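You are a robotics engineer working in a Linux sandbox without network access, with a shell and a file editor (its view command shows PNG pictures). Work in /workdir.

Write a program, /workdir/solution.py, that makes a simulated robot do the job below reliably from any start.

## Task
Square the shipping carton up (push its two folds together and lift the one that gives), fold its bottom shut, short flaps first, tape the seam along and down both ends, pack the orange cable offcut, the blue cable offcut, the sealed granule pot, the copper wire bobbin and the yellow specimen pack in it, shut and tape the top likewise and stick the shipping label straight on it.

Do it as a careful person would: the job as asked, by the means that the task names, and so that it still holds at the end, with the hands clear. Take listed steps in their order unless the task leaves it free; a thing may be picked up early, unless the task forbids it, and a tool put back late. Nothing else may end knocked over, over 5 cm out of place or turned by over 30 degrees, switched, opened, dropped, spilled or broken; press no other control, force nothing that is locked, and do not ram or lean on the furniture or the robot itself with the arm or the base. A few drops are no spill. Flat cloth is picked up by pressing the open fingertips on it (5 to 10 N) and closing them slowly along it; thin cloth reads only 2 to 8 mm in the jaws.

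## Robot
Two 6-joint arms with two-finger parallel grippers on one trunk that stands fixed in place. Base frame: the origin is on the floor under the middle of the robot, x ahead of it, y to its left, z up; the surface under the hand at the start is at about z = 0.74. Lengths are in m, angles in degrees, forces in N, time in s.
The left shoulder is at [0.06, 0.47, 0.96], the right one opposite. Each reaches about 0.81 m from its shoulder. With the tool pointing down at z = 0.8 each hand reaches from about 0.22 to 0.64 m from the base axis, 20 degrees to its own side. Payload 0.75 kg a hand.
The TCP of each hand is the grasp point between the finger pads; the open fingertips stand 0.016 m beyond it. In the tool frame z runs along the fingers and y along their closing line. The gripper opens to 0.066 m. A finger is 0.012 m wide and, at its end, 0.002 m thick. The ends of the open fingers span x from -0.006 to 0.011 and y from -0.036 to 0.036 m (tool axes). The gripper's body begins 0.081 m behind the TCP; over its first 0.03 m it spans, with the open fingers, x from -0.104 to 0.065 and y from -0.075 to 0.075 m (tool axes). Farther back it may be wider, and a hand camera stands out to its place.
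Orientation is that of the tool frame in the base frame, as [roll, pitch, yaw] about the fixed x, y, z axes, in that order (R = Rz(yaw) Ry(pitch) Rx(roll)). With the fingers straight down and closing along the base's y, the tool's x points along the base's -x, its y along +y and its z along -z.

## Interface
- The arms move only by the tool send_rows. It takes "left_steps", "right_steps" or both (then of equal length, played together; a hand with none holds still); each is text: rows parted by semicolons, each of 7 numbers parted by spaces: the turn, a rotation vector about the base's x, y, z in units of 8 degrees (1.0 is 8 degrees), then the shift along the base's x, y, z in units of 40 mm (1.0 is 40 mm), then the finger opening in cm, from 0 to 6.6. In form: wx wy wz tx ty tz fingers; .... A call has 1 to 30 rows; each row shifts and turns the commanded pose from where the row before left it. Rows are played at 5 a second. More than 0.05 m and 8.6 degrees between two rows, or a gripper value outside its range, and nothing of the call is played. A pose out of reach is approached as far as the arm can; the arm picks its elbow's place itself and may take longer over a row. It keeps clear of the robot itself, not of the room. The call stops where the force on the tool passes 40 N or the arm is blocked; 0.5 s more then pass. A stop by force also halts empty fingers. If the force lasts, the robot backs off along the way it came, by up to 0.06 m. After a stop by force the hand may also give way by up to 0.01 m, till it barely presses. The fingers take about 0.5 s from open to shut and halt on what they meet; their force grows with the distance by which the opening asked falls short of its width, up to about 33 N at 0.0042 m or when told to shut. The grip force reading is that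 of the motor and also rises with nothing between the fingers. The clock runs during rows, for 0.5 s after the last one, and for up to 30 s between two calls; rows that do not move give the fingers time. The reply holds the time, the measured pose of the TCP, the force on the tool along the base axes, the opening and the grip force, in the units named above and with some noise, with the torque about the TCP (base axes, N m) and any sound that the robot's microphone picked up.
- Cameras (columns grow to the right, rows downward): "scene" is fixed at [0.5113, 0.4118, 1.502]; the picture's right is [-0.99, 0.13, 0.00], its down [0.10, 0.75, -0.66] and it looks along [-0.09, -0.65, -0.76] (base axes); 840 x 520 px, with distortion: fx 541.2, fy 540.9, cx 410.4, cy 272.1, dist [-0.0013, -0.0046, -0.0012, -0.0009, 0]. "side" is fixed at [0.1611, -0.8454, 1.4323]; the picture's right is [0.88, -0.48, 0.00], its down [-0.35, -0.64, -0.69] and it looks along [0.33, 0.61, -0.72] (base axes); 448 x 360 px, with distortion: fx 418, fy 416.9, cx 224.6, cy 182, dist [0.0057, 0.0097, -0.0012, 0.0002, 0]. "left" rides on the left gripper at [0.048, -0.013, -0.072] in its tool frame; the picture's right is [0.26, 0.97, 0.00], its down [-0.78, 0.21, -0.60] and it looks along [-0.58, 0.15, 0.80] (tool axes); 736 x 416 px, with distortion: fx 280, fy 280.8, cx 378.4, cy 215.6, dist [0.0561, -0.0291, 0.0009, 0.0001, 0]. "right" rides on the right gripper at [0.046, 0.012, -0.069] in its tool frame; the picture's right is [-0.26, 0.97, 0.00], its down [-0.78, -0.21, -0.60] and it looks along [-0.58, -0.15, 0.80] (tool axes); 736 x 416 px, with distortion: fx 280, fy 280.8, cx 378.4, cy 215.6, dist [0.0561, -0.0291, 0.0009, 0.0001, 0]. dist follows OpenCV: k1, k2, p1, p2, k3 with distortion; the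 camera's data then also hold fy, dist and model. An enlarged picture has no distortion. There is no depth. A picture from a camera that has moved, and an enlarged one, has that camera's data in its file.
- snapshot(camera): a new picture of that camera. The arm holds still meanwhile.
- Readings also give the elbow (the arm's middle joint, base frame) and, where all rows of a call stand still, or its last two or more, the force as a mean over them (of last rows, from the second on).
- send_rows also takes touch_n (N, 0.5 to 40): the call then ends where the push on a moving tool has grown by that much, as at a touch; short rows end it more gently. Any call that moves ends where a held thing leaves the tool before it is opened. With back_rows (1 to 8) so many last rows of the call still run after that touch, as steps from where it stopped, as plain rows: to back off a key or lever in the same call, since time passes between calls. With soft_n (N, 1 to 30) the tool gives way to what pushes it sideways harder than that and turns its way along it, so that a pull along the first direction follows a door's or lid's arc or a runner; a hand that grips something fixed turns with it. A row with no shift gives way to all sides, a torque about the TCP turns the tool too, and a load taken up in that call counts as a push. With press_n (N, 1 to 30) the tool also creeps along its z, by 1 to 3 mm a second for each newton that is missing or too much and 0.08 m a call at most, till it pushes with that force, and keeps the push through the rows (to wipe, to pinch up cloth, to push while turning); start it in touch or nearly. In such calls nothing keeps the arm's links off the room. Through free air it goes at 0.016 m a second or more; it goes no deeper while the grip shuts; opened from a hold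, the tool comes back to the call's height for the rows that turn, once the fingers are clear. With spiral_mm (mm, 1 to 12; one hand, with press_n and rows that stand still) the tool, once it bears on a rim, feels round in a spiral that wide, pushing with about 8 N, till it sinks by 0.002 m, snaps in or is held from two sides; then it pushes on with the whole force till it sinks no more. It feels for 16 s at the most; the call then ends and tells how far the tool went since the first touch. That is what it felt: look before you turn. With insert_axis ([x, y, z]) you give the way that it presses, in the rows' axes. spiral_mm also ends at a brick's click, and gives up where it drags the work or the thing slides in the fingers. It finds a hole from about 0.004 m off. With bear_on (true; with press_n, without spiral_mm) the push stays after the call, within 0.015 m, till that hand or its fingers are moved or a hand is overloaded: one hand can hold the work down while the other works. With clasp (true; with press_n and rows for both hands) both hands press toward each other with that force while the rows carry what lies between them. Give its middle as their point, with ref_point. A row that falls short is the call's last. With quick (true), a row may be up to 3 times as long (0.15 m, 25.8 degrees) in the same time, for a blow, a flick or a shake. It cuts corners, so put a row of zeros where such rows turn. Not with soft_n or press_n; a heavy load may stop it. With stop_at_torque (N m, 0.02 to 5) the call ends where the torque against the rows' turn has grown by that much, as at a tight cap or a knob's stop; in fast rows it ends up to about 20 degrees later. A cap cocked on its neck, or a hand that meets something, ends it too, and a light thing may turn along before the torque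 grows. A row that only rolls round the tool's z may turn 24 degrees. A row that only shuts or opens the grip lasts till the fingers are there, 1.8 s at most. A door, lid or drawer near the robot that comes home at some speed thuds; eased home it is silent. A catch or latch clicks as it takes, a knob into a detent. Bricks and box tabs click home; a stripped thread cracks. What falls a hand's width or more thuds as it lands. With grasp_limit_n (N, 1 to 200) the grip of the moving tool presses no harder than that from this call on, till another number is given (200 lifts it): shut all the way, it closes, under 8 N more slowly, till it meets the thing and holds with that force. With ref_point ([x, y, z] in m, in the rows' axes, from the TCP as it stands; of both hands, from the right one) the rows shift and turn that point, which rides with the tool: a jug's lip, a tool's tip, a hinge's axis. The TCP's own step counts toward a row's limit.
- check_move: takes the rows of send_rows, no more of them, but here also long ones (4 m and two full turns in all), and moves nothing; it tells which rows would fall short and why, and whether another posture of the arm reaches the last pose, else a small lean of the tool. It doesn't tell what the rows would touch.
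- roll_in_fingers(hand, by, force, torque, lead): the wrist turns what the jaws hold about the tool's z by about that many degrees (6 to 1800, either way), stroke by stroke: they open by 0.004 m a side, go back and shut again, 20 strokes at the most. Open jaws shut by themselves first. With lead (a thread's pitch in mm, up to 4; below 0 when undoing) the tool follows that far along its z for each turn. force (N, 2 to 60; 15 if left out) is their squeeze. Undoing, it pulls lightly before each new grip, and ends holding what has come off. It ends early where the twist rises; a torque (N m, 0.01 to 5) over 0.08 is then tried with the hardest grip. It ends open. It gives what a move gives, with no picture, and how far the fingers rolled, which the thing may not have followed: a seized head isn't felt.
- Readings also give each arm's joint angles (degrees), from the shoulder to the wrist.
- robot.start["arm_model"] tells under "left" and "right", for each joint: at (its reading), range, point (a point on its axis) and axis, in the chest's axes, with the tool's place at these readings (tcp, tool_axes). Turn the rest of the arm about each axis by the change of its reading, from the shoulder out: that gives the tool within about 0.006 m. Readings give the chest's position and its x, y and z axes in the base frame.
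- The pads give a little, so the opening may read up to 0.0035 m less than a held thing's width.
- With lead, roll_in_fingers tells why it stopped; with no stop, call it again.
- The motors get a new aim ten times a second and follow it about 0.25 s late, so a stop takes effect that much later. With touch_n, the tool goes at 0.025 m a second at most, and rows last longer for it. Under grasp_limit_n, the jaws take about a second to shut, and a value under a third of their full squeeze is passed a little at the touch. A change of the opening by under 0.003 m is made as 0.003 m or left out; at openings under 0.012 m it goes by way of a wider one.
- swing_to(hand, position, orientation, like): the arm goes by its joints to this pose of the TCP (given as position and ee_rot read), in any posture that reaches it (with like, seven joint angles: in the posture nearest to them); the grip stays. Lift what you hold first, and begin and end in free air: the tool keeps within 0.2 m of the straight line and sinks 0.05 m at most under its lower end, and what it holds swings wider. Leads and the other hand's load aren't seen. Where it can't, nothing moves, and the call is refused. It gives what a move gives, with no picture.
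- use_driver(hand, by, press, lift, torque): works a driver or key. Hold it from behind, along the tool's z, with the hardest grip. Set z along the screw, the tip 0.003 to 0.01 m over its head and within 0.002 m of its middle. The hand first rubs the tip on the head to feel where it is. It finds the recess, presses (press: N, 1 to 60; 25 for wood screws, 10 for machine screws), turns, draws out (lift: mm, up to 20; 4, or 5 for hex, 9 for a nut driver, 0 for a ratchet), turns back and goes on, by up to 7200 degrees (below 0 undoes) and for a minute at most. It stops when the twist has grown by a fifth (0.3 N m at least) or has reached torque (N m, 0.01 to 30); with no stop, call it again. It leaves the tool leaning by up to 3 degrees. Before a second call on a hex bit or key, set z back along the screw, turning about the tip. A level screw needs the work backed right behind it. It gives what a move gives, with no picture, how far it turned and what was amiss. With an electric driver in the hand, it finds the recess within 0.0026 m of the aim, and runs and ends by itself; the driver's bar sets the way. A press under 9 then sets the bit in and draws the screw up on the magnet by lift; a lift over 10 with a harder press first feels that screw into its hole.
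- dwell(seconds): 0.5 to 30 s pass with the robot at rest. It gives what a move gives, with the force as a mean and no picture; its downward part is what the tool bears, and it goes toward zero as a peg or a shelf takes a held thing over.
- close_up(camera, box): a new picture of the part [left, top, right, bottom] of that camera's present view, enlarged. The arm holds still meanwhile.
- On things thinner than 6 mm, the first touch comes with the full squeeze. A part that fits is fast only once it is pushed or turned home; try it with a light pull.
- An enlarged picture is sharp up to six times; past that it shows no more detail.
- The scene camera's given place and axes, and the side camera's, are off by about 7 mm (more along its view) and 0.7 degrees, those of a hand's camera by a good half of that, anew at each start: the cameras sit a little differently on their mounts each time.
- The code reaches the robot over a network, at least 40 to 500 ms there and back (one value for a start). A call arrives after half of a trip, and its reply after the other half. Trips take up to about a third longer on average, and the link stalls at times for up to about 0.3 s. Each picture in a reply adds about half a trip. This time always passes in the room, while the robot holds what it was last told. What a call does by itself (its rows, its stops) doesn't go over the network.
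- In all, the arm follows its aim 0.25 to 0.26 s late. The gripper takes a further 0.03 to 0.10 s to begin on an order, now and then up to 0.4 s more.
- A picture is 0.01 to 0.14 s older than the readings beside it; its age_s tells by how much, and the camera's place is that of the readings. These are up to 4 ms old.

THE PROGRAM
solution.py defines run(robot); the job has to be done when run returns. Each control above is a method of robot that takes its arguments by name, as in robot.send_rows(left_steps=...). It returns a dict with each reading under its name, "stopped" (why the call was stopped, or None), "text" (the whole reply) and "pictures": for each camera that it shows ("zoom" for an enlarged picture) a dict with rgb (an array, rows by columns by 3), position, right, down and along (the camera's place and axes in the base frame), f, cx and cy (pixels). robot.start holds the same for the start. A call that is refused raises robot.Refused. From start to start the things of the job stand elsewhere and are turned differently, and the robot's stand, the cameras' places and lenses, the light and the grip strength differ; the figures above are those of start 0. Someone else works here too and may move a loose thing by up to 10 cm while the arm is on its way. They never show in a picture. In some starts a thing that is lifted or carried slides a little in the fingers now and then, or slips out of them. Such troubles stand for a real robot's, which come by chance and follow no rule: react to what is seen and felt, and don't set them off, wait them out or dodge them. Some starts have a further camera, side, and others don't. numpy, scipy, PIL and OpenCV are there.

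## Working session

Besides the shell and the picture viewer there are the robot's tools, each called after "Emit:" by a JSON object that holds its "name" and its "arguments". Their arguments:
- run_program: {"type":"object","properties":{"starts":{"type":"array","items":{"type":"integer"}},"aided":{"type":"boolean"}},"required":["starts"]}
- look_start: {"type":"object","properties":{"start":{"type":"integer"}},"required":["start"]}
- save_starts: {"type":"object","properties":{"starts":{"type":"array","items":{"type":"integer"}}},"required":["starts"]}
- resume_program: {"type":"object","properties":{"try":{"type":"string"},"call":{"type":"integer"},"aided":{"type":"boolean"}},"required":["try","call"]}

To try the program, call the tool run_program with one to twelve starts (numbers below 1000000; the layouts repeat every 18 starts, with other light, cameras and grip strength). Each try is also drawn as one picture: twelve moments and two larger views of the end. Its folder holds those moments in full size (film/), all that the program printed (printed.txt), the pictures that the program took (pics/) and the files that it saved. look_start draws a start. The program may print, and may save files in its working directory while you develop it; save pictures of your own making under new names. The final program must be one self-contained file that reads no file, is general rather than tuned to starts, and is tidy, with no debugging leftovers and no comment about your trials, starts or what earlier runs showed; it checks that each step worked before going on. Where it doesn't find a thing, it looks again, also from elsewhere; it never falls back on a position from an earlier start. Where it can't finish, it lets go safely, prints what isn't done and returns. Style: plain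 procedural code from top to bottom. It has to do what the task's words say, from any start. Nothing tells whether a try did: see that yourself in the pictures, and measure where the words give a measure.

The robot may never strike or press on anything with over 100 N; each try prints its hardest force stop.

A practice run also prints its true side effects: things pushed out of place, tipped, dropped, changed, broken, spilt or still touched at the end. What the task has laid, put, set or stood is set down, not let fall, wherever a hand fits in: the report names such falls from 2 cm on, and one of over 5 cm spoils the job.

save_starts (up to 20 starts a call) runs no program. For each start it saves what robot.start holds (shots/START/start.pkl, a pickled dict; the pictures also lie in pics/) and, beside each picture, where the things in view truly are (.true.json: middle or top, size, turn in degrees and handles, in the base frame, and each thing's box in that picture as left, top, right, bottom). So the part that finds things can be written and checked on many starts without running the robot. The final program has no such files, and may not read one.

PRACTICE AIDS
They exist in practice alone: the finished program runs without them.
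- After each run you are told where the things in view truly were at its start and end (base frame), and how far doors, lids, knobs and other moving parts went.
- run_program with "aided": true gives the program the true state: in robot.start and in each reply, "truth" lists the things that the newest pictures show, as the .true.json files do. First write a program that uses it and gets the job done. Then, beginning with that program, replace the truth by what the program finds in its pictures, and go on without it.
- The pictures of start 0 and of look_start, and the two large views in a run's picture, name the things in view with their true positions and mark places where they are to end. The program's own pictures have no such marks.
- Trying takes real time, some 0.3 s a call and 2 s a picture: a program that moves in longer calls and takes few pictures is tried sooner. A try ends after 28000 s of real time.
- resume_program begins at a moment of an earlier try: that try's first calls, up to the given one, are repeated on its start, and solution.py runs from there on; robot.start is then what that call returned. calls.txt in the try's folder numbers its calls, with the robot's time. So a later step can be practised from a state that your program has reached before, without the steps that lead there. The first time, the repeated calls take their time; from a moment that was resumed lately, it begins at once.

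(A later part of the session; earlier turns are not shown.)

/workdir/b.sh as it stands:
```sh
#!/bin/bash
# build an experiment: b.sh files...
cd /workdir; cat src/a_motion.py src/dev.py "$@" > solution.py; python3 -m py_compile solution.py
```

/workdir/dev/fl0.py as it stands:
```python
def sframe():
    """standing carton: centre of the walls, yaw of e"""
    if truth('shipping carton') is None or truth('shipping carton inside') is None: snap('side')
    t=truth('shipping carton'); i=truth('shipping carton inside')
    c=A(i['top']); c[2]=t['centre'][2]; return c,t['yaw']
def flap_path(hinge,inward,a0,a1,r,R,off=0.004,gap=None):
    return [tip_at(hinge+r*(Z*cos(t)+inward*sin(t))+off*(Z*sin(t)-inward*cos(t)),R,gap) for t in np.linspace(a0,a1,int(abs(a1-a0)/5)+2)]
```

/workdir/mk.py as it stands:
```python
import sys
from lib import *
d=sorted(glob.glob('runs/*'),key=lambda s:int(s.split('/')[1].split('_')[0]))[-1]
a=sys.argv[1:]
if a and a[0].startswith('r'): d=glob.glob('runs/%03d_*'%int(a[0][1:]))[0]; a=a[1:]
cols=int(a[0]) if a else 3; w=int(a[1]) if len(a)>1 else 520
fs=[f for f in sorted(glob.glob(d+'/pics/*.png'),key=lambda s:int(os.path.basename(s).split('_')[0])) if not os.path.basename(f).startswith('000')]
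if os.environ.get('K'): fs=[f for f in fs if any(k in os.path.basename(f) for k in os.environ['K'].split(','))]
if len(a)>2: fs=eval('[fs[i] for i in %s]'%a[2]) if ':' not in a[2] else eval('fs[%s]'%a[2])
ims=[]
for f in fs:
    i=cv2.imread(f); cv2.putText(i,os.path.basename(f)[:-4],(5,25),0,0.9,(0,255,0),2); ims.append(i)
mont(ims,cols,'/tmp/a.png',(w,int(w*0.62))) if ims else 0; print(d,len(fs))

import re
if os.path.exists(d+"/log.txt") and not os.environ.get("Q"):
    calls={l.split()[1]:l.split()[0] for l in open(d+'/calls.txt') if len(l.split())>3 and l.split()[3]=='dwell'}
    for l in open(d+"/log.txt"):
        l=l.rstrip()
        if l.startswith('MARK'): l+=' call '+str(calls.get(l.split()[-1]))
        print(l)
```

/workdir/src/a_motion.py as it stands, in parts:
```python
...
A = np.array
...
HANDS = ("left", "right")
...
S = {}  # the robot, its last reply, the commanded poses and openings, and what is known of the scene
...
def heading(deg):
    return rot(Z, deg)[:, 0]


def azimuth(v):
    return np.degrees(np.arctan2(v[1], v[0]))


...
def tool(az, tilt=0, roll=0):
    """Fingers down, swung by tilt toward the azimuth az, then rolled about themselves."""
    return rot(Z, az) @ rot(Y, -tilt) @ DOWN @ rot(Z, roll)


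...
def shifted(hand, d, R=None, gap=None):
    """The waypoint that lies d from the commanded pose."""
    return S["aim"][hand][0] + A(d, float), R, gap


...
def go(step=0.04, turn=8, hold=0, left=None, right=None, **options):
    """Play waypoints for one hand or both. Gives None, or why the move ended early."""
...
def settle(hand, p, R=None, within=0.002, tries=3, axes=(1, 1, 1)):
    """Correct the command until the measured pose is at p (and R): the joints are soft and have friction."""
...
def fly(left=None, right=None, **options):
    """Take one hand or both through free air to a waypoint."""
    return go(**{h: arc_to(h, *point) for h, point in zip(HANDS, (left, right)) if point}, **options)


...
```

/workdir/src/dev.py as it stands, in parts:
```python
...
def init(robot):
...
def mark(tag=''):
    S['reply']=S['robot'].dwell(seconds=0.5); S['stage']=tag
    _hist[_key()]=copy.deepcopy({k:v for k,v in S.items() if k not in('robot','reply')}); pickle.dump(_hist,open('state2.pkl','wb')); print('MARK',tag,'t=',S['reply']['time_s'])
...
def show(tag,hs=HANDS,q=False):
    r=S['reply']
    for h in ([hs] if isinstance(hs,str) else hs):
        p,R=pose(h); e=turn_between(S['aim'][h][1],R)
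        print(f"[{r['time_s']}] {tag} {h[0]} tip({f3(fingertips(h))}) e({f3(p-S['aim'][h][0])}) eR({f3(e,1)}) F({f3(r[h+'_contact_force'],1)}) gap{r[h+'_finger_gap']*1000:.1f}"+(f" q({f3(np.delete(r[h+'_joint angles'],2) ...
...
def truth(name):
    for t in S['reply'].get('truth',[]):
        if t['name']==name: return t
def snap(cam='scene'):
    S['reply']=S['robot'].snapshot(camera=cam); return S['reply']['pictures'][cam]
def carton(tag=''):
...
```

```bash
cd /workdir; python3 mk.py 4 380 -4:
```

```text
runs/021_start14 4
resumed 020_start14 0.0004 standing
== right
  ik  r D=0.397 15 -5 109 15 72 -81
[294.8] 15 r tip(377 -287 986) e(6 2 4) eR(2 1 1) F(-6 -4 -1) gap0.0
   T  C(282 -159 876) yaw-88 tilt90 W=87 fb=1 rb=2 lt=4
[297.0] 45 r tip(377 -258 974) e(6 3 6) eR(2 1 1) F(-4 -4 1) gap0.0
   T  C(281 -130 876) yaw-87 tilt90 W=87 fb=1 rb=2 lt=4
[299.9] 90 r tip(381 -240 935) e(10 1 8) eR(2 0 0) F(2 -2 5) gap0.0
   T  C(282 -107 876) yaw-86 tilt90 W=83 fb=1 lb=3 rb=5
  STOP stopped in row 11 (right hand): F passed its limit at 43 N (the readings are from after the stop); the commanded pose is now the measured one
[302.9] 135 r tip(385 -240 919) e(0 0 0) eR(0 0 0) F(-3 -3 -3) gap0.0
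   T  C(288 -107 876) yaw-84 tilt90 W=81 fb=1 lb=2 rb=1
[303.8] press r tip(388 -239 919) e(3 1 6) eR(0 -1 0) F(1 -1 3) gap0.0
   T  C(289 -107 877) yaw-84 tilt90 W=81 fb=1 lb=2 rb=2
   T back C(290 -107 876) yaw-83 tilt90 W=80 fb=1 lb=2 rb=2
   T off C(290 -107 876) yaw-83 tilt90 W=80 fb=1 lb=2 rb=2 lt=4
== left
  ik  l D=0.462 -47 13 92 -24 51 47
[325.1] 15 l tip(370 15 981) e(8 4 -1) eR(1 0 1) F(-6 7 -3) gap0.0
   T  C(290 -107 876) yaw-83 tilt90 W=80 fb=1 lb=2 rb=2 lt=4
[327.3] 45 l tip(373 -10 966) e(7 6 -2) eR(2 0 0) F(-5 9 0) gap0.0
   T  C(288 -129 876) yaw-82 tilt90 W=80 fb=1 lb=2 rb=2 lt=4
[330.1] 90 l tip(378 -33 930) e(9 4 3) eR(1 0 1) F(2 0 4) gap0.0
   T  C(288 -152 876) yaw-82 tilt90 W=80 fb=1 lb=2 rb=1 lt=4
[333.0] 135 l tip(372 -20 880) e(5 2 -3) eR(1 0 0) F(2 -5 2) gap0.0
   T  C(288 -154 876) yaw-82 tilt90 W=80 fb=1 lb=2 rb=1 ft=-1 lt=4
[333.8] press l tip(373 -20 879) e(6 3 2) eR(1 0 0) F(1 -2 4) gap0.0
   T  C(288 -154 876) yaw-82 tilt90 W=80 fb=1 lb=2 rb=1 ft=-1 lt=4
   T back C(288 -154 876) yaw-82 tilt90 W=80 fb=1 lb=2 rb=1 lt=4
   T off C(288 -154 876) yaw-82 tilt90 W=80 fb=1 lb=2 rb=1 lt=4
MARK shorts t= 353.2 call 139
  ik  r D=0.601 40 43 26 0 112 -58 NO
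[362.9] pinch r tip(460 -128 968) e(4 3 -14) eR(-1 1 0) F(4 3 0) gap2.7
   T  C(291 -157 876) yaw-80 tilt90 W=79 bb=1 fb=1 lb=1 rb=1 bt=1
[365.7] lift r tip(460 -128 1029) e(3 2 1) eR(0 0 0) F(-12 -11 -7) gap2.7
   T  C(299 -155 920) yaw-79 tilt84 W=79 bb=-2 fb=1 lb=1 rb=1 bt=1
   T turned C(395 -98 897) yaw-177 tilt84 W=79 bb=-2 fb=1 lb=1 rb=1 bt=1
   T down C(396 -92 876) yaw-176 tilt90 W=77 bb=1 fb=1 lb=1 rb=1 bt=1
   T free C(396 -92 876) yaw-176 tilt90 W=77 bb=1 fb=1 lb=1 rb=1 bt=1
MARK yawed t= 378.2 call 153
```

View /tmp/a.png

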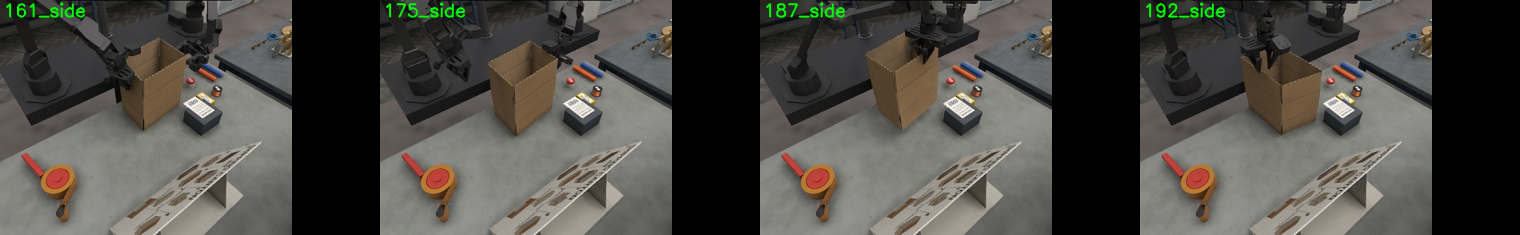

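```bash
cd /workdir; cat > dev/e17.py <<'EOF'
def run(robot):
    init(robot); snap('side')
    go(left=[shifted('left',Y*0.03+Z*0.1)],right=[shifted('right',-Y*0.03+Z*0.1)])
    c,a=sframe(); e=heading(a)
    def path(a0,a1,r=0.062):
        return {h:flap_path(c+e*0.12*s+Z*0.047,-e*s,a0,a1,r,tool(a+90+90*s,t),gap=0) for h,s,t in(('right',1,20),('left',-1,32))}
    p=path(-25,-20); fly(**{h:p[h][0] for h in HANDS})
    for h in HANDS: settle(h,p[h][0][0])
    a0=-25
    for a1 in(15,30,45,60,90,115,135):
        go(**path(a0,a1)); a0=a1; show(a1); carton()
    go(**{h:[shifted(h,-Z*0.008)] for h in HANDS}); carton('press'); S['reply']=robot.dwell(seconds=8); carton('held'); snap('side'); snap('left')
    go(**path(135,70)); carton('back'); go(**{h:[shifted(h,Z*0.08+e*s*0.05),shifted(h,Z*0.08+e*s*0.15)] for h,s in(('right',1),('left',-1))}); carton('off'); snap('side')
    mark('shorts')
EOF
./b.sh dev/fl0.py dev/e17.py
```

```text
(no output)
```

Emit:
{"name": "resume_program", "arguments": {"try": "020_start14", "call": 111, "aided": true}}

```text
start 14: the program crashed; ended at 282 s after 3 calls; force stops 0; side effects: none; picture: runs/022_start14/film.png
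truly, at the start (base frame, m): shipping carton middle [0.44, -0.215, 0.742], turned -90.0 degrees; orange cable offcut middle [0.375, -0.04, 0.754], turned 0.0 degrees; shipping carton inside top [0.395, -0.215, 0.828], turned -90.0 degrees; blue cable offcut middle [0.375, 0.02, 0.752], turned 0.0 degrees; sealed granule pot middle [0.378, 0.122, 0.76], turned 159.0 degrees; copper wire bobbin middle [0.504, 0.208, 0.758], turned 161.0 degrees; yellow specimen pack middle [0.51, 0.115, 0.754], turned -90.0 degrees; shipping label middle [0.56, 0.0, 0.815], turned -90.0 degrees; shipping carton front bottom flap middle [0.346, -0.215, 0.742], turned to 0.0 degrees (shut 90.0, open 0.0); shipping carton left bottom flap middle [0.35, -0.18, 0.749], turned to 0.0 degrees (shut 90.0, open 0.0); shipping carton back bottom flap middle [0.346, -0.385, 0.752], turned to 0.0 degrees (shut 90.0, open 0.0); shipping carton left wall middle [0.44, -0.18, 0.749], turned to 2.0 degrees (shut 90.0, open 0.0); shipping carton back wall middle [0.44, -0.385, 0.752], turned to 178.0 degrees (shut 90.0, open 0.0); shipping carton right bottom flap middle [0.35, -0.42, 0.745], turned to -0.0 degrees (shut 90.0, open 0.0); shipping carton right wall middle [0.44, -0.42, 0.745], turned to 2.0 degrees (shut 90.0, open 0.0); shipping carton front top flap middle [0.534, -0.215, 0.742], turned to 0.0 degrees (shut 90.0, open 0.0)
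truly, at the end (base frame, m): shipping carton middle [0.283, -0.183, 0.876], turned -89.0 degrees; orange cable offcut middle [0.359, 0.279, 0.754], turned 1.0 degrees; shipping carton inside top [0.37, -0.181, 0.921], turned -89.0 degrees; blue cable offcut middle [0.36, 0.339, 0.752], turned 0.0 degrees; sealed granule pot middle [0.377, 0.148, 0.76], turned 165.0 degrees; copper wire bobbin middle [0.504, 0.208, 0.758], turned 161.0 degrees; yellow specimen pack middle [0.51, 0.115, 0.754], turned -90.0 degrees; shipping label middle [0.56, 0.0, 0.815], turned -90.0 degrees; shipping carton left bottom flap middle [0.367, -0.064, 0.966], turned to 0.1 degrees (shut 90.0, open 0.0); shipping carton right bottom flap middle [0.373, -0.307, 0.966], turned to -0.1 degrees (shut 90.0, open 0.0); shipping carton right wall middle [0.373, -0.307, 0.876], turned to 86.9 degrees (shut 90.0, open 0.0); shipping carton left wall middle [0.367, -0.064, 0.876], turned to 86.9 degrees (shut 90.0, open 0.0); shipping carton right top flap middle [0.373, -0.307, 0.787], turned to -0.0 degrees (shut 90.0, open 0.0); shipping carton left top flap middle [0.367, -0.067, 0.787], turned to 4.0 degrees (shut 90.0, open 0.0); shipping carton back bottom flap middle [0.457, -0.188, 0.97], turned to 0.0 degrees (shut 90.0, open 0.0); shipping carton front bottom flap middle [0.284, -0.183, 0.97], turned to 1.1 degrees (shut 90.0, open 0.0)
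truly, parts that move: shipping carton front bottom flap turns from 90 (shut) to 0 (open) degrees: 0 at the start, 0 to 1.1 on the way, 1.1 at the end; shipping carton left bottom flap turns from 90 (shut) to 0 (open) degrees: 0 at the start, 0 to 0.1 on the way, 0.1 at the end; shipping carton back bottom flap turns from 90 (shut) to 0 (open) degrees: 0 at the start, 0 to 0 on the way, 0 at the end; shipping carton left wall turns from 90 (shut) to 0 (open) degrees: 2 at the start, 2 to 86.9 on the way, 86.9 at the end; shipping carton back wall turns from 90 (shut) to 0 (open) degrees: 178 at the start, 93.1 to 178 on the way, 93.1 at the end; shipping carton right bottom flap turns from 90 (shut) to 0 (open) degrees: -0 at the start, -0.1 to -0 on the way, -0.1 at the end; shipping carton right wall turns from 90 (shut) to 0 (open) degrees: 2 at the start, 2 to 86.9 on the way, 86.9 at the end; shipping carton front top flap turns from 90 (shut) to 0 (open) degrees: 0 at the start, 0 to 0 on the way, 0 at the end
Traceback (most recent call last):
  File "solution.py", line 291, in run
    c,a=sframe(); e=heading(a)
        ~~~~~~^^
  File "solution.py", line 285, in sframe
    c=A(i['top']); c[2]=t['centre'][2]; return c,t['yaw']
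        ~^^^^^^^
TypeError: 'NoneType' object is not subscriptable
```

```bash
cd /workdir; python3 mk.py 3 440 -3:
```

```text
runs/022_start14 2
resumed 020_start14 0.0004 standing
```

View /tmp/a.png

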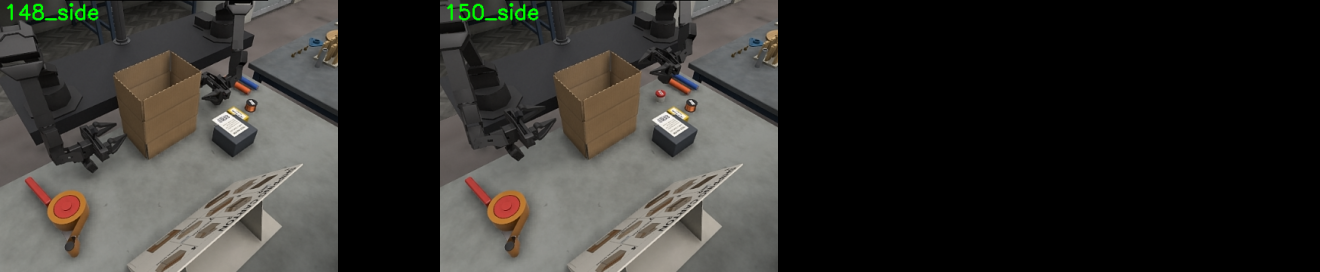

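```bash
cd /workdir; python3 - <<'EOF'
s=open('dev/fl0.py').read()
i=s.index('def flap_path')
s='''def sframe():
    """standing carton: centre of the walls, yaw of e"""
    for cam in(None,'side','scene','right','left'):
        if cam: snap(cam)
        t=truth('shipping carton'); l=truth('shipping carton left wall'); r=truth('shipping carton right wall'); b=truth('shipping carton back wall')
        if l and r: return (A(l['centre'])+r['centre'])/2,azimuth(A(r['centre'])-l['centre'])
        if t and b: return (A(t['centre'])+b['centre'])/2,t['yaw']
'''+s[i:]
open('dev/fl0.py','w').write(s)
EOF
./b.sh dev/fl0.py dev/e17.py
```

```text
(no output)
```

Emit:
{"name": "resume_program", "arguments": {"try": "020_start14", "call": 111, "aided": true}}

```text
start 14: the program ran to its end; ended at 323 s after 21 calls; force stops 0; side effects: none; picture: runs/023_start14/film.png
truly, at the start (base frame, m): shipping carton middle [0.44, -0.215, 0.742], turned -90.0 degrees; orange cable offcut middle [0.375, -0.04, 0.754], turned 0.0 degrees; shipping carton inside top [0.395, -0.215, 0.828], turned -90.0 degrees; blue cable offcut middle [0.375, 0.02, 0.752], turned 0.0 degrees; sealed granule pot middle [0.378, 0.122, 0.76], turned 159.0 degrees; copper wire bobbin middle [0.504, 0.208, 0.758], turned 161.0 degrees; yellow specimen pack middle [0.51, 0.115, 0.754], turned -90.0 degrees; shipping label middle [0.56, 0.0, 0.815], turned -90.0 degrees; shipping carton front bottom flap middle [0.346, -0.215, 0.742], turned to 0.0 degrees (shut 90.0, open 0.0); shipping carton left bottom flap middle [0.35, -0.18, 0.749], turned to 0.0 degrees (shut 90.0, open 0.0); shipping carton back bottom flap middle [0.346, -0.385, 0.752], turned to 0.0 degrees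 (shut 90.0, open 0.0); shipping carton left wall middle [0.44, -0.18, 0.749], turned to 2.0 degrees (shut 90.0, open 0.0); shipping carton back wall middle [0.44, -0.385, 0.752], turned to 178.0 degrees (shut 90.0, open 0.0); shipping carton right bottom flap middle [0.35, -0.42, 0.745], turned to -0.0 degrees (shut 90.0, open 0.0); shipping carton right wall middle [0.44, -0.42, 0.745], turned to 2.0 degrees (shut 90.0, open 0.0); shipping carton front top flap middle [0.534, -0.215, 0.742], turned to 0.0 degrees (shut 90.0, open 0.0)
truly, at the end (base frame, m): shipping carton middle [0.284, -0.178, 0.876], turned -87.0 degrees; orange cable offcut middle [0.359, 0.279, 0.754], turned 1.0 degrees; shipping carton inside top [0.37, -0.173, 0.921], turned -87.0 degrees; blue cable offcut middle [0.36, 0.339, 0.752], turned 0.0 degrees; sealed granule pot middle [0.377, 0.148, 0.76], turned 165.0 degrees; copper wire bobbin middle [0.504, 0.208, 0.758], turned 161.0 degrees; yellow specimen pack middle [0.51, 0.115, 0.754], turned -90.0 degrees; shipping label middle [0.56, 0.0, 0.815], turned -90.0 degrees; shipping carton left bottom flap middle [0.366, -0.094, 0.93], turned to 81.6 degrees (shut 90.0, open 0.0); shipping carton left wall middle [0.364, -0.051, 0.876], turned to 90.1 degrees (shut 90.0, open 0.0); shipping carton right bottom flap middle [0.375, -0.251, 0.926], turned to 86.0 degrees (shut 90.0, open 0.0); shipping carton right wall middle [0.377, -0.294, 0.876], turned to 90.1 degrees (shut 90.0, open 0.0); shipping carton back bottom flap middle [0.458, -0.167, 0.97], turned to -1.3 degrees (shut 90.0, open 0.0); shipping carton front bottom flap middle [0.283, -0.178, 0.97], turned to -1.4 degrees (shut 90.0, open 0.0); shipping carton left top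 flap middle [0.364, -0.054, 0.787], turned to 3.9 degrees (shut 90.0, open 0.0); shipping carton back wall middle [0.457, -0.167, 0.876], turned to 89.9 degrees (shut 90.0, open 0.0)
truly, parts that move: shipping carton front bottom flap turns from 90 (shut) to 0 (open) degrees: 0 at the start, -1.8 to 1.1 on the way, -1.4 at the end; shipping carton left bottom flap turns from 90 (shut) to 0 (open) degrees: 0 at the start, 0 to 135.5 on the way, 81.6 at the end; shipping carton back bottom flap turns from 90 (shut) to 0 (open) degrees: 0 at the start, -1.5 to 0 on the way, -1.3 at the end; shipping carton left wall turns from 90 (shut) to 0 (open) degrees: 2 at the start, 2 to 90.2 on the way, 90.1 at the end; shipping carton back wall turns from 90 (shut) to 0 (open) degrees: 178 at the start, 89.8 to 178 on the way, 89.9 at the end; shipping carton right bottom flap turns from 90 (shut) to 0 (open) degrees: -0 at the start, -0.1 to 142.5 on the way, 86 at the end; shipping carton right wall turns from 90 (shut) to 0 (open) degrees: 2 at the start, 2 to 90.2 on the way, 90.1 at the end; shipping carton front top flap turns from 90 (shut) to 0 (open) degrees: 0 at the start, 0 to 0 on the way, 0 at the end
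```

```bash
cd /workdir; python3 mk.py 3 440 -3:
```

```text
runs/023_start14 3
resumed 020_start14 0.0004 standing
[295.6] 15 l tip(378 -72 989) e(10 5 6) eR(2 -1 0) F(-8 18 -4) gap0.0
[295.6] 15 r tip(380 -296 989) e(8 -3 5) eR(2 1 0) F(-7 -6 -1) gap0.0
   T  C(284 -180 876) yaw-88 tilt90 W=87 fb=1 lb=11 rb=11 bt=-1 lt=4
[297.2] 30 l tip(380 -88 986) e(12 5 8) eR(2 -1 1) F(-9 18 -4) gap0.0
[297.2] 30 r tip(381 -281 984) e(9 -4 6) eR(1 1 0) F(-5 -6 2) gap0.0
   T  C(284 -180 876) yaw-88 tilt90 W=87 fb=1 lb=25 rb=25 lt=4
[298.9] 45 l tip(380 -101 979) e(12 5 10) eR(2 -1 1) F(-9 18 -2) gap0.0
[298.9] 45 r tip(382 -269 977) e(11 -4 7) eR(1 1 0) F(-3 -5 1) gap0.0
   T  C(285 -180 876) yaw-88 tilt90 W=87 lb=37 rb=37 lt=4
[300.5] 60 l tip(380 -113 968) e(12 3 10) eR(2 -1 0) F(-8 18 -2) gap0.0
[300.5] 60 r tip(385 -257 967) e(13 -4 9) eR(1 0 0) F(2 -5 6) gap0.0
   T  C(286 -179 876) yaw-88 tilt90 W=86 bb=-1 fb=-1 lb=52 rb=50 lt=4
[302.8] 90 l tip(381 -126 941) e(12 1 14) eR(1 -1 1) F(6 -7 9) gap0.0
[302.8] 90 r tip(383 -243 940) e(12 0 13) eR(2 0 0) F(1 -3 6) gap0.0
   T  C(285 -181 876) yaw-88 tilt90 W=88 bb=-2 fb=-2 lb=81 rb=78 lt=4
[304.8] 115 l tip(371 -123 886) e(3 -1 -14) eR(3 0 0) F(10 -20 3) gap0.0
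[304.8] 115 r tip(382 -242 914) e(10 5 13) eR(3 0 1) F(2 3 6) gap0.0
   T  C(284 -181 876) yaw-88 tilt90 W=88 bb=-1 fb=-2 lb=131 rb=106 bt=-1 lt=4
[306.6] 135 l tip(368 -116 881) e(0 -4 0) eR(2 -1 -1) F(10 -18 5) gap0.0
[306.6] 135 r tip(381 -251 894) e(9 7 12) eR(2 0 1) F(1 3 6) gap0.0
   T  C(283 -180 876) yaw-87 tilt90 W=90 bb=-1 fb=-1 lb=136 rb=132 lt=4
   T press C(283 -180 876) yaw-87 tilt90 W=90 bb=-1 fb=-1 lb=135 rb=139 lt=4
   T held C(283 -180 877) yaw-87 tilt90 W=90 bb=-1 fb=-1 lb=135 rb=142 lt=4
   T back C(284 -179 876) yaw-87 tilt90 W=90 bb=-1 fb=-1 lb=84 rb=86 lt=4
   T off C(284 -178 876) yaw-87 tilt90 W=90 bb=-1 fb=-1 lb=82 rb=86 lt=4
MARK shorts t= 323.3 call 132
```

View /tmp/a.png

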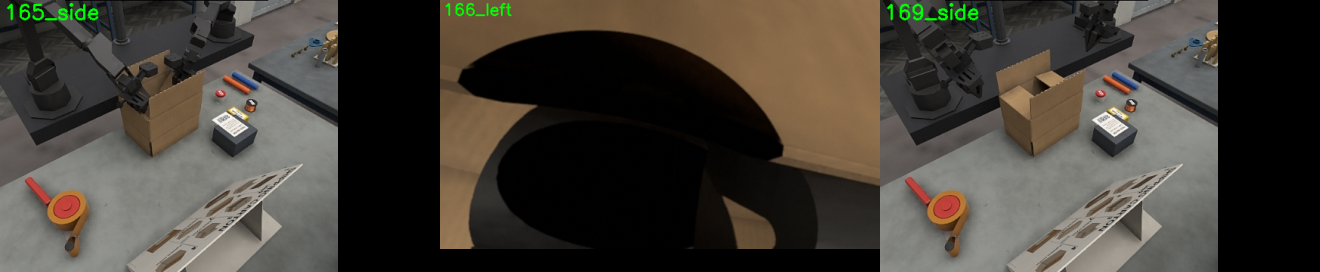

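```bash
cd /workdir; ls; cat b.sh
```

```text
__pycache__
b.sh
dev
lib.py
mk.py
pics
runs
shots
solution.py
src
start0
#!/bin/bash
# build an experiment: b.sh files...
cd /workdir; cat src/a_motion.py src/dev.py "$@" > solution.py; python3 -m py_compile solution.py
```

```bash
cd /workdir; cat src/a_motion.py; cat src/dev.py
```

```text
import re

import cv2
import numpy as np
from scipy.optimize import least_squares
from scipy.spatial.transform import Rotation

A = np.array
X, Y, Z = np.eye(3)
DOWN = np.diag([-1.0, 1.0, -1.0])
TABLE = 0.74
HANDS = ("left", "right")
SHOULDER = {"left": A([0.06, 0.47, 0.96]), "right": A([0.06, -0.47, 0.96])}
UPPER_ARM, UPPER_ARM_OFFSET, FOREARM, WRIST = 0.3058, 11.22, 0.300, 0.1997
STRETCH = 0.598
TIP = 0.016
OPEN = 0.066

S = {}  # the robot, its last reply, the commanded poses and openings, and what is known of the scene


class Failed(Exception):
    """A step could not be done."""


# ---------------------------------------------------------------- geometry

def unit(v):
    return A(v, float) / np.linalg.norm(v)


def rot(axis, deg):
    return Rotation.from_rotvec(unit(axis) * np.radians(deg)).as_matrix()


def heading(deg):
    return rot(Z, deg)[:, 0]


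def azimuth(v):
    return np.degrees(np.arctan2(v[1], v[0]))


def wrap(deg, period=360):
    return (deg + period / 2) % period - period / 2


def sin(deg):
    return np.sin(np.radians(deg))


def cos(deg):
    return np.cos(np.radians(deg))


def at_height(p, z):
    return A([p[0], p[1], z])


def turn_between(R1, R2):
    return np.degrees(Rotation.from_matrix(R2 @ R1.T).as_rotvec())


def tool(az, tilt=0, roll=0):
    """Fingers down, swung by tilt toward the azimuth az, then rolled about themselves."""
    return rot(Z, az) @ rot(Y, -tilt) @ DOWN @ rot(Z, roll)


def tip_at(p, R, gap=None):
    """The waypoint that puts the middle of the fingertips at p."""
    return A(p, float) - TIP * R[:, 2], R, gap


def joints_for(hand, p, R):
    """The six joint angles for a TCP pose, and the distance from shoulder to wrist."""
    d = A(p) - WRIST * R[:, 2] - SHOULDER[hand]
    span = np.linalg.norm(d)
    s = min(span, UPPER_ARM + FOREARM - 1e-6)
    rise = np.degrees(np.arctan2(d[2], np.hypot(d[0], d[1])))
    up = rise + np.degrees(np.arccos(np.clip((UPPER_ARM ** 2 + s * s - FOREARM ** 2) / (2 * UPPER_ARM * s), -1, 1)))
    pitch = -np.degrees(np.arctan2(s * sin(rise) - UPPER_ARM * sin(up), s * cos(rise) - UPPER_ARM * cos(up)))
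    q1, q2 = azimuth(d), 90 - up - UPPER_ARM_OFFSET
    wrist = (rot(Z, q1) @ rot(Y, pitch)).T @ R @ tool(0, 90).T
    return A([q1, q2, pitch - q2 + 90, *Rotation.from_matrix(wrist).as_euler("XYX", degrees=True)]), span


def pose_for(hand, q):
    """The TCP pose at six joint angles."""
    fore = rot(Z, q[0]) @ rot(Y, q[1] + q[2] - 90)
    R = fore @ Rotation.from_euler("XYX", q[3:], degrees=True).as_matrix() @ tool(0, 90)
    upper = rot(Z, q[0]) @ rot(Y, q[1] + UPPER_ARM_OFFSET) @ Z
    return SHOULDER[hand] + UPPER_ARM * upper + FOREARM * fore[:, 0] + WRIST * R[:, 2], R


def reaches(hand, p, R, spare=0.0):
    q, span = joints_for(hand, p, R)
    return span <= STRETCH - spare and q[1] <= 68 and abs(q[3]) <= 170 and 6 <= q[4] <= 123 and abs(q[5]) <= 170


# ---------------------------------------------------------------- motion

def pose(hand):
    """The measured TCP pose."""
    reply = S["reply"]
    return A(reply[hand + "_position"]), Rotation.from_euler("xyz", reply[hand + "_ee_rot"], degrees=True).as_matrix()


def fingertips(hand):
    p, R = pose(hand)
    return p + TIP * R[:, 2]


def opening(hand):
    return S["reply"][hand + "_finger_gap"]


def shifted(hand, d, R=None, gap=None):
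    """The waypoint that lies d from the commanded pose."""
    return S["aim"][hand][0] + A(d, float), R, gap


def rows_for(ways, step, turn, hold):
    """Rows for waypoints (position, orientation, opening; None keeps one), and the pose after each row."""
    now = {h: (*S["aim"][h], S["gap"][h]) for h in ways}
    rows, after = {h: [] for h in ways}, {h: [] for h in ways}
    for i in range(max(map(len, ways.values()))):
        goal = {}
        for h, way in ways.items():
            point = [*way[min(i, len(way) - 1)], None, None]
            goal[h] = [now[h][k] if point[k] is None else point[k] for k in range(3)]
        moves = {h: (turn_between(now[h][1], goal[h][1]), A(goal[h][0]) - now[h][0]) for h in ways}
        n = max(1, *(int(np.ceil(max(np.linalg.norm(w) / turn, np.linalg.norm(d) / step) - 1e-6)) for w, d in moves.values()))
        for h, (w, d) in moves.items():
            for k in range(1, n + 1):
                rows[h].append([*(w / n / 8), *(d / n / 0.04), min(6.6, goal[h][2] * 100)])
                after[h].append((now[h][0] + d * k / n, Rotation.from_rotvec(np.radians(w * k / n)).as_matrix() @ now[h][1]))
            now[h] = (A(goal[h][0], float), goal[h][1], goal[h][2])
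    for h in ways:
        rows[h] += [[0] * 6 + rows[h][-1][6:]] * hold
        after[h] += after[h][-1:] * hold
    return rows, after


def go(step=0.04, turn=8, hold=0, left=None, right=None, **options):
    """Play waypoints for one hand or both. Gives None, or why the move ended early."""
    ways = {h: way for h, way in zip(HANDS, (left, right)) if way}
    rows, after = rows_for(ways, step, turn, hold)
    count = len(next(iter(rows.values())))
    for first in range(0, count, 30):
        last = min(count, first + 30) - 1
        text = {h + "_steps": ";".join(" ".join("%.5f" % v for v in row) for row in rows[h][first:last + 1]) for h in ways}
        reply = S["reply"] = S["robot"].send_rows(**text, **options)
        short = re.search(r"(left|right) hand out of reach[^\n]*", reply["text"])
        why = reply["stopped"] or (short and short.group(0))
        row = why and re.search(r"row (\d+)", why)
        if row:
            last = min(last, first + int(row.group(1)) - 1)
        for h in ways:
            p, R = after[h][last]
            way = A(rows[h][last][3:6])
            if why and "row's line" in why:
                p = p + unit(way) * ((pose(h)[0] - p) @ unit(way)) if way.any() else p
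            elif reply["stopped"] or (short and short.group(1) == h):
                p, R = pose(h)
            S["aim"][h], S["gap"][h] = (p, R), rows[h][last][6] / 100
        if why:
            return why
    return None


def move(hand, *way, **options):
    return go(**{hand: list(way)}, **options)


def grip(hand, gap, hold=3, **options):
    return move(hand, (None, None, gap), hold=hold, **options)


def touch(hand, d, force=5, step=0.004):
    """Move by d until the fingers meet something; true if they did."""
    return move(hand, shifted(hand, d), step=step, touch_n=force) is not None


def settle(hand, p, R=None, within=0.002, tries=3, axes=(1, 1, 1)):
    """Correct the command until the measured pose is at p (and R): the joints are soft and have friction."""
    for _ in range(tries):
        at, facing = pose(hand)
        miss = (A(p) - at) * axes
        twist = np.zeros(3) if R is None else turn_between(facing, R)
        if np.linalg.norm(miss) < within and np.linalg.norm(twist) < 1.5:
            return
        aimed = Rotation.from_rotvec(np.radians(twist * 0.8)).as_matrix() @ S["aim"][hand][1]
        if move(hand, shifted(hand, np.clip(miss, -0.02, 0.02), aimed), step=0.006):
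            return


def arc_to(hand, p, R, gap=None):
    """Waypoints through free air: the wrist joints turn evenly while the TCP goes in a straight line."""
    p0, R0 = S["aim"][hand]
    q0, q1 = joints_for(hand, p0, R0)[0], joints_for(hand, p, R)[0]
    way = []
    for k in np.linspace(0, 1, int(max(np.abs(q1 - q0).max() / 7, np.linalg.norm(p - p0) / 0.04)) + 2)[1:]:
        by_joints, facing = pose_for(hand, q0 + (q1 - q0) * k)
        straight = p0 + (A(p) - p0) * k
        way.append((straight if joints_for(hand, straight, facing)[1] < STRETCH else by_joints, facing, gap))
    return way


def fly(left=None, right=None, **options):
    """Take one hand or both through free air to a waypoint."""
    return go(**{h: arc_to(h, *point) for h, point in zip(HANDS, (left, right)) if point}, **options)


def begin(robot):
    S.update(robot=robot, reply=robot.start)
    S["aim"] = {h: pose(h) for h in HANDS}
    S["gap"] = {h: opening(h) for h in HANDS}

# ================================================================ DEV ONLY
import glob, pickle, copy, time, traceback
np.set_printoptions(precision=4, suppress=True, linewidth=200)
_log=open('log.txt','w'); _hist={}
def print(*a):
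    _log.write(' '.join(str(x) for x in a)+'\n'); _log.flush()
def _key(): r=S['reply']; return (r['time_s'],tuple(r['left_position']),tuple(r['right_position']))
def init(robot):
    begin(robot)
    if robot.start['time_s']>0:
        best=(9,None,None); k=_key()
        for f in sorted(glob.glob('/workdir/runs/*/state2.pkl')):
            for kk,v in pickle.load(open(f,'rb')).items():
                d=abs(kk[0]-k[0])*0.001+np.abs(A(kk[1])-k[1]).max()+np.abs(A(kk[2])-k[2]).max()
                if d<=best[0]: best=(d,f,v)
        S.update(best[2]); print('resumed',best[1][14:-11],'%.4f'%best[0],S.get('stage'))
def mark(tag=''):
    S['reply']=S['robot'].dwell(seconds=0.5); S['stage']=tag
    _hist[_key()]=copy.deepcopy({k:v for k,v in S.items() if k not in('robot','reply')}); pickle.dump(_hist,open('state2.pkl','wb')); print('MARK',tag,'t=',S['reply']['time_s'])
def f3(v,k=1000): return ' '.join('%d'%round(x*k) for x in v)
def show(tag,hs=HANDS,q=False):
    r=S['reply']
    for h in ([hs] if isinstance(hs,str) else hs):
        p,R=pose(h); e=turn_between(S['aim'][h][1],R)
        print(f"[{r['time_s']}] {tag} {h[0]} tip({f3(fingertips(h))}) e({f3(p-S['aim'][h][0])}) eR({f3(e,1)}) F({f3(r[h+'_contact_force'],1)}) gap{r[h+'_finger_gap']*1000:.1f}"+(f" q({f3(np.delete(r[h+'_joint angles'],2),1)})" if q else ''))
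_go=go
def go(**kw):
    why=_go(**kw)
    if why and 'changed by as much' not in why: print('  STOP',why.replace('the force on the tool','F')[:150])
    m=re.search(r'heard: .*',S['reply']['text'])
    if m: print('  ',m.group(0))
    return why
def truth(name):
    for t in S['reply'].get('truth',[]):
        if t['name']==name: return t
def snap(cam='scene'):
    S['reply']=S['robot'].snapshot(camera=cam); return S['reply']['pictures'][cam]
def carton(tag=''):
    o={}
    for t in S['reply'].get('truth',[]):
        n=t['name'].replace('shipping carton','').strip()
        if 'carton' in t['name'] and 'now' in t:
            k=''.join(w[0] for w in n.split()); v=t['now']
            if k=='bw': v=180-v
            if k[1]=='w': k='W'
            o[k[:2]]='%s=%.0f'%(k[:2],v)
        elif t['name']=='shipping carton': o['A']="C(%s) yaw%d tilt%d"%(f3(t['centre']),t['yaw'],t['tilt'])
    print('   T',tag,' '.join(o[k] for k in sorted(o,key=lambda k:k[::-1]) if not o[k].endswith(('=0','=-0'))))
def wall():
    for t in S['reply'].get('truth',[]):
        if t['name'].endswith(('left wall','right wall')): return t['now']
        if t['name'].endswith('back wall'): return 180-t['now']
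def cframe():
    if truth('shipping carton') is None: snap('scene')
    if truth('shipping carton') is None: snap('side')
    t=truth('shipping carton'); c=A(t['centre']); c[2]=TABLE; a=t['yaw']; return c,a,heading(a),heading(a+90)
def zoomat(cam,P,half):
    if cam in HANDS or 'cam'+cam not in S: S['cam'+cam]={k:A(v) for k,v in snap(cam).items() if k!='rgb'}
    p=S['cam'+cam]; d=A(P)-p['position']; z=d@p['along']; c=A([p['f']*(d@p['right'])/z+p['cx'],p['f']*(d@p['down'])/z+p['cy']]); r=half*p['f']/np.linalg.norm(d)
    S['reply']=S['robot'].close_up(camera=cam,box=[int(b) for b in(max(0,c[0]-r*1.6),max(0,c[1]-r),c[0]+r*1.6,c[1]+r)])
def chk(h,w,tag=''):
    q,D=joints_for(h,w[0],w[1]); print('  ik',tag,h[0],'D=%.3f'%D,f3(q,1),'' if reaches(h,w[0],w[1]) else 'NO')
```

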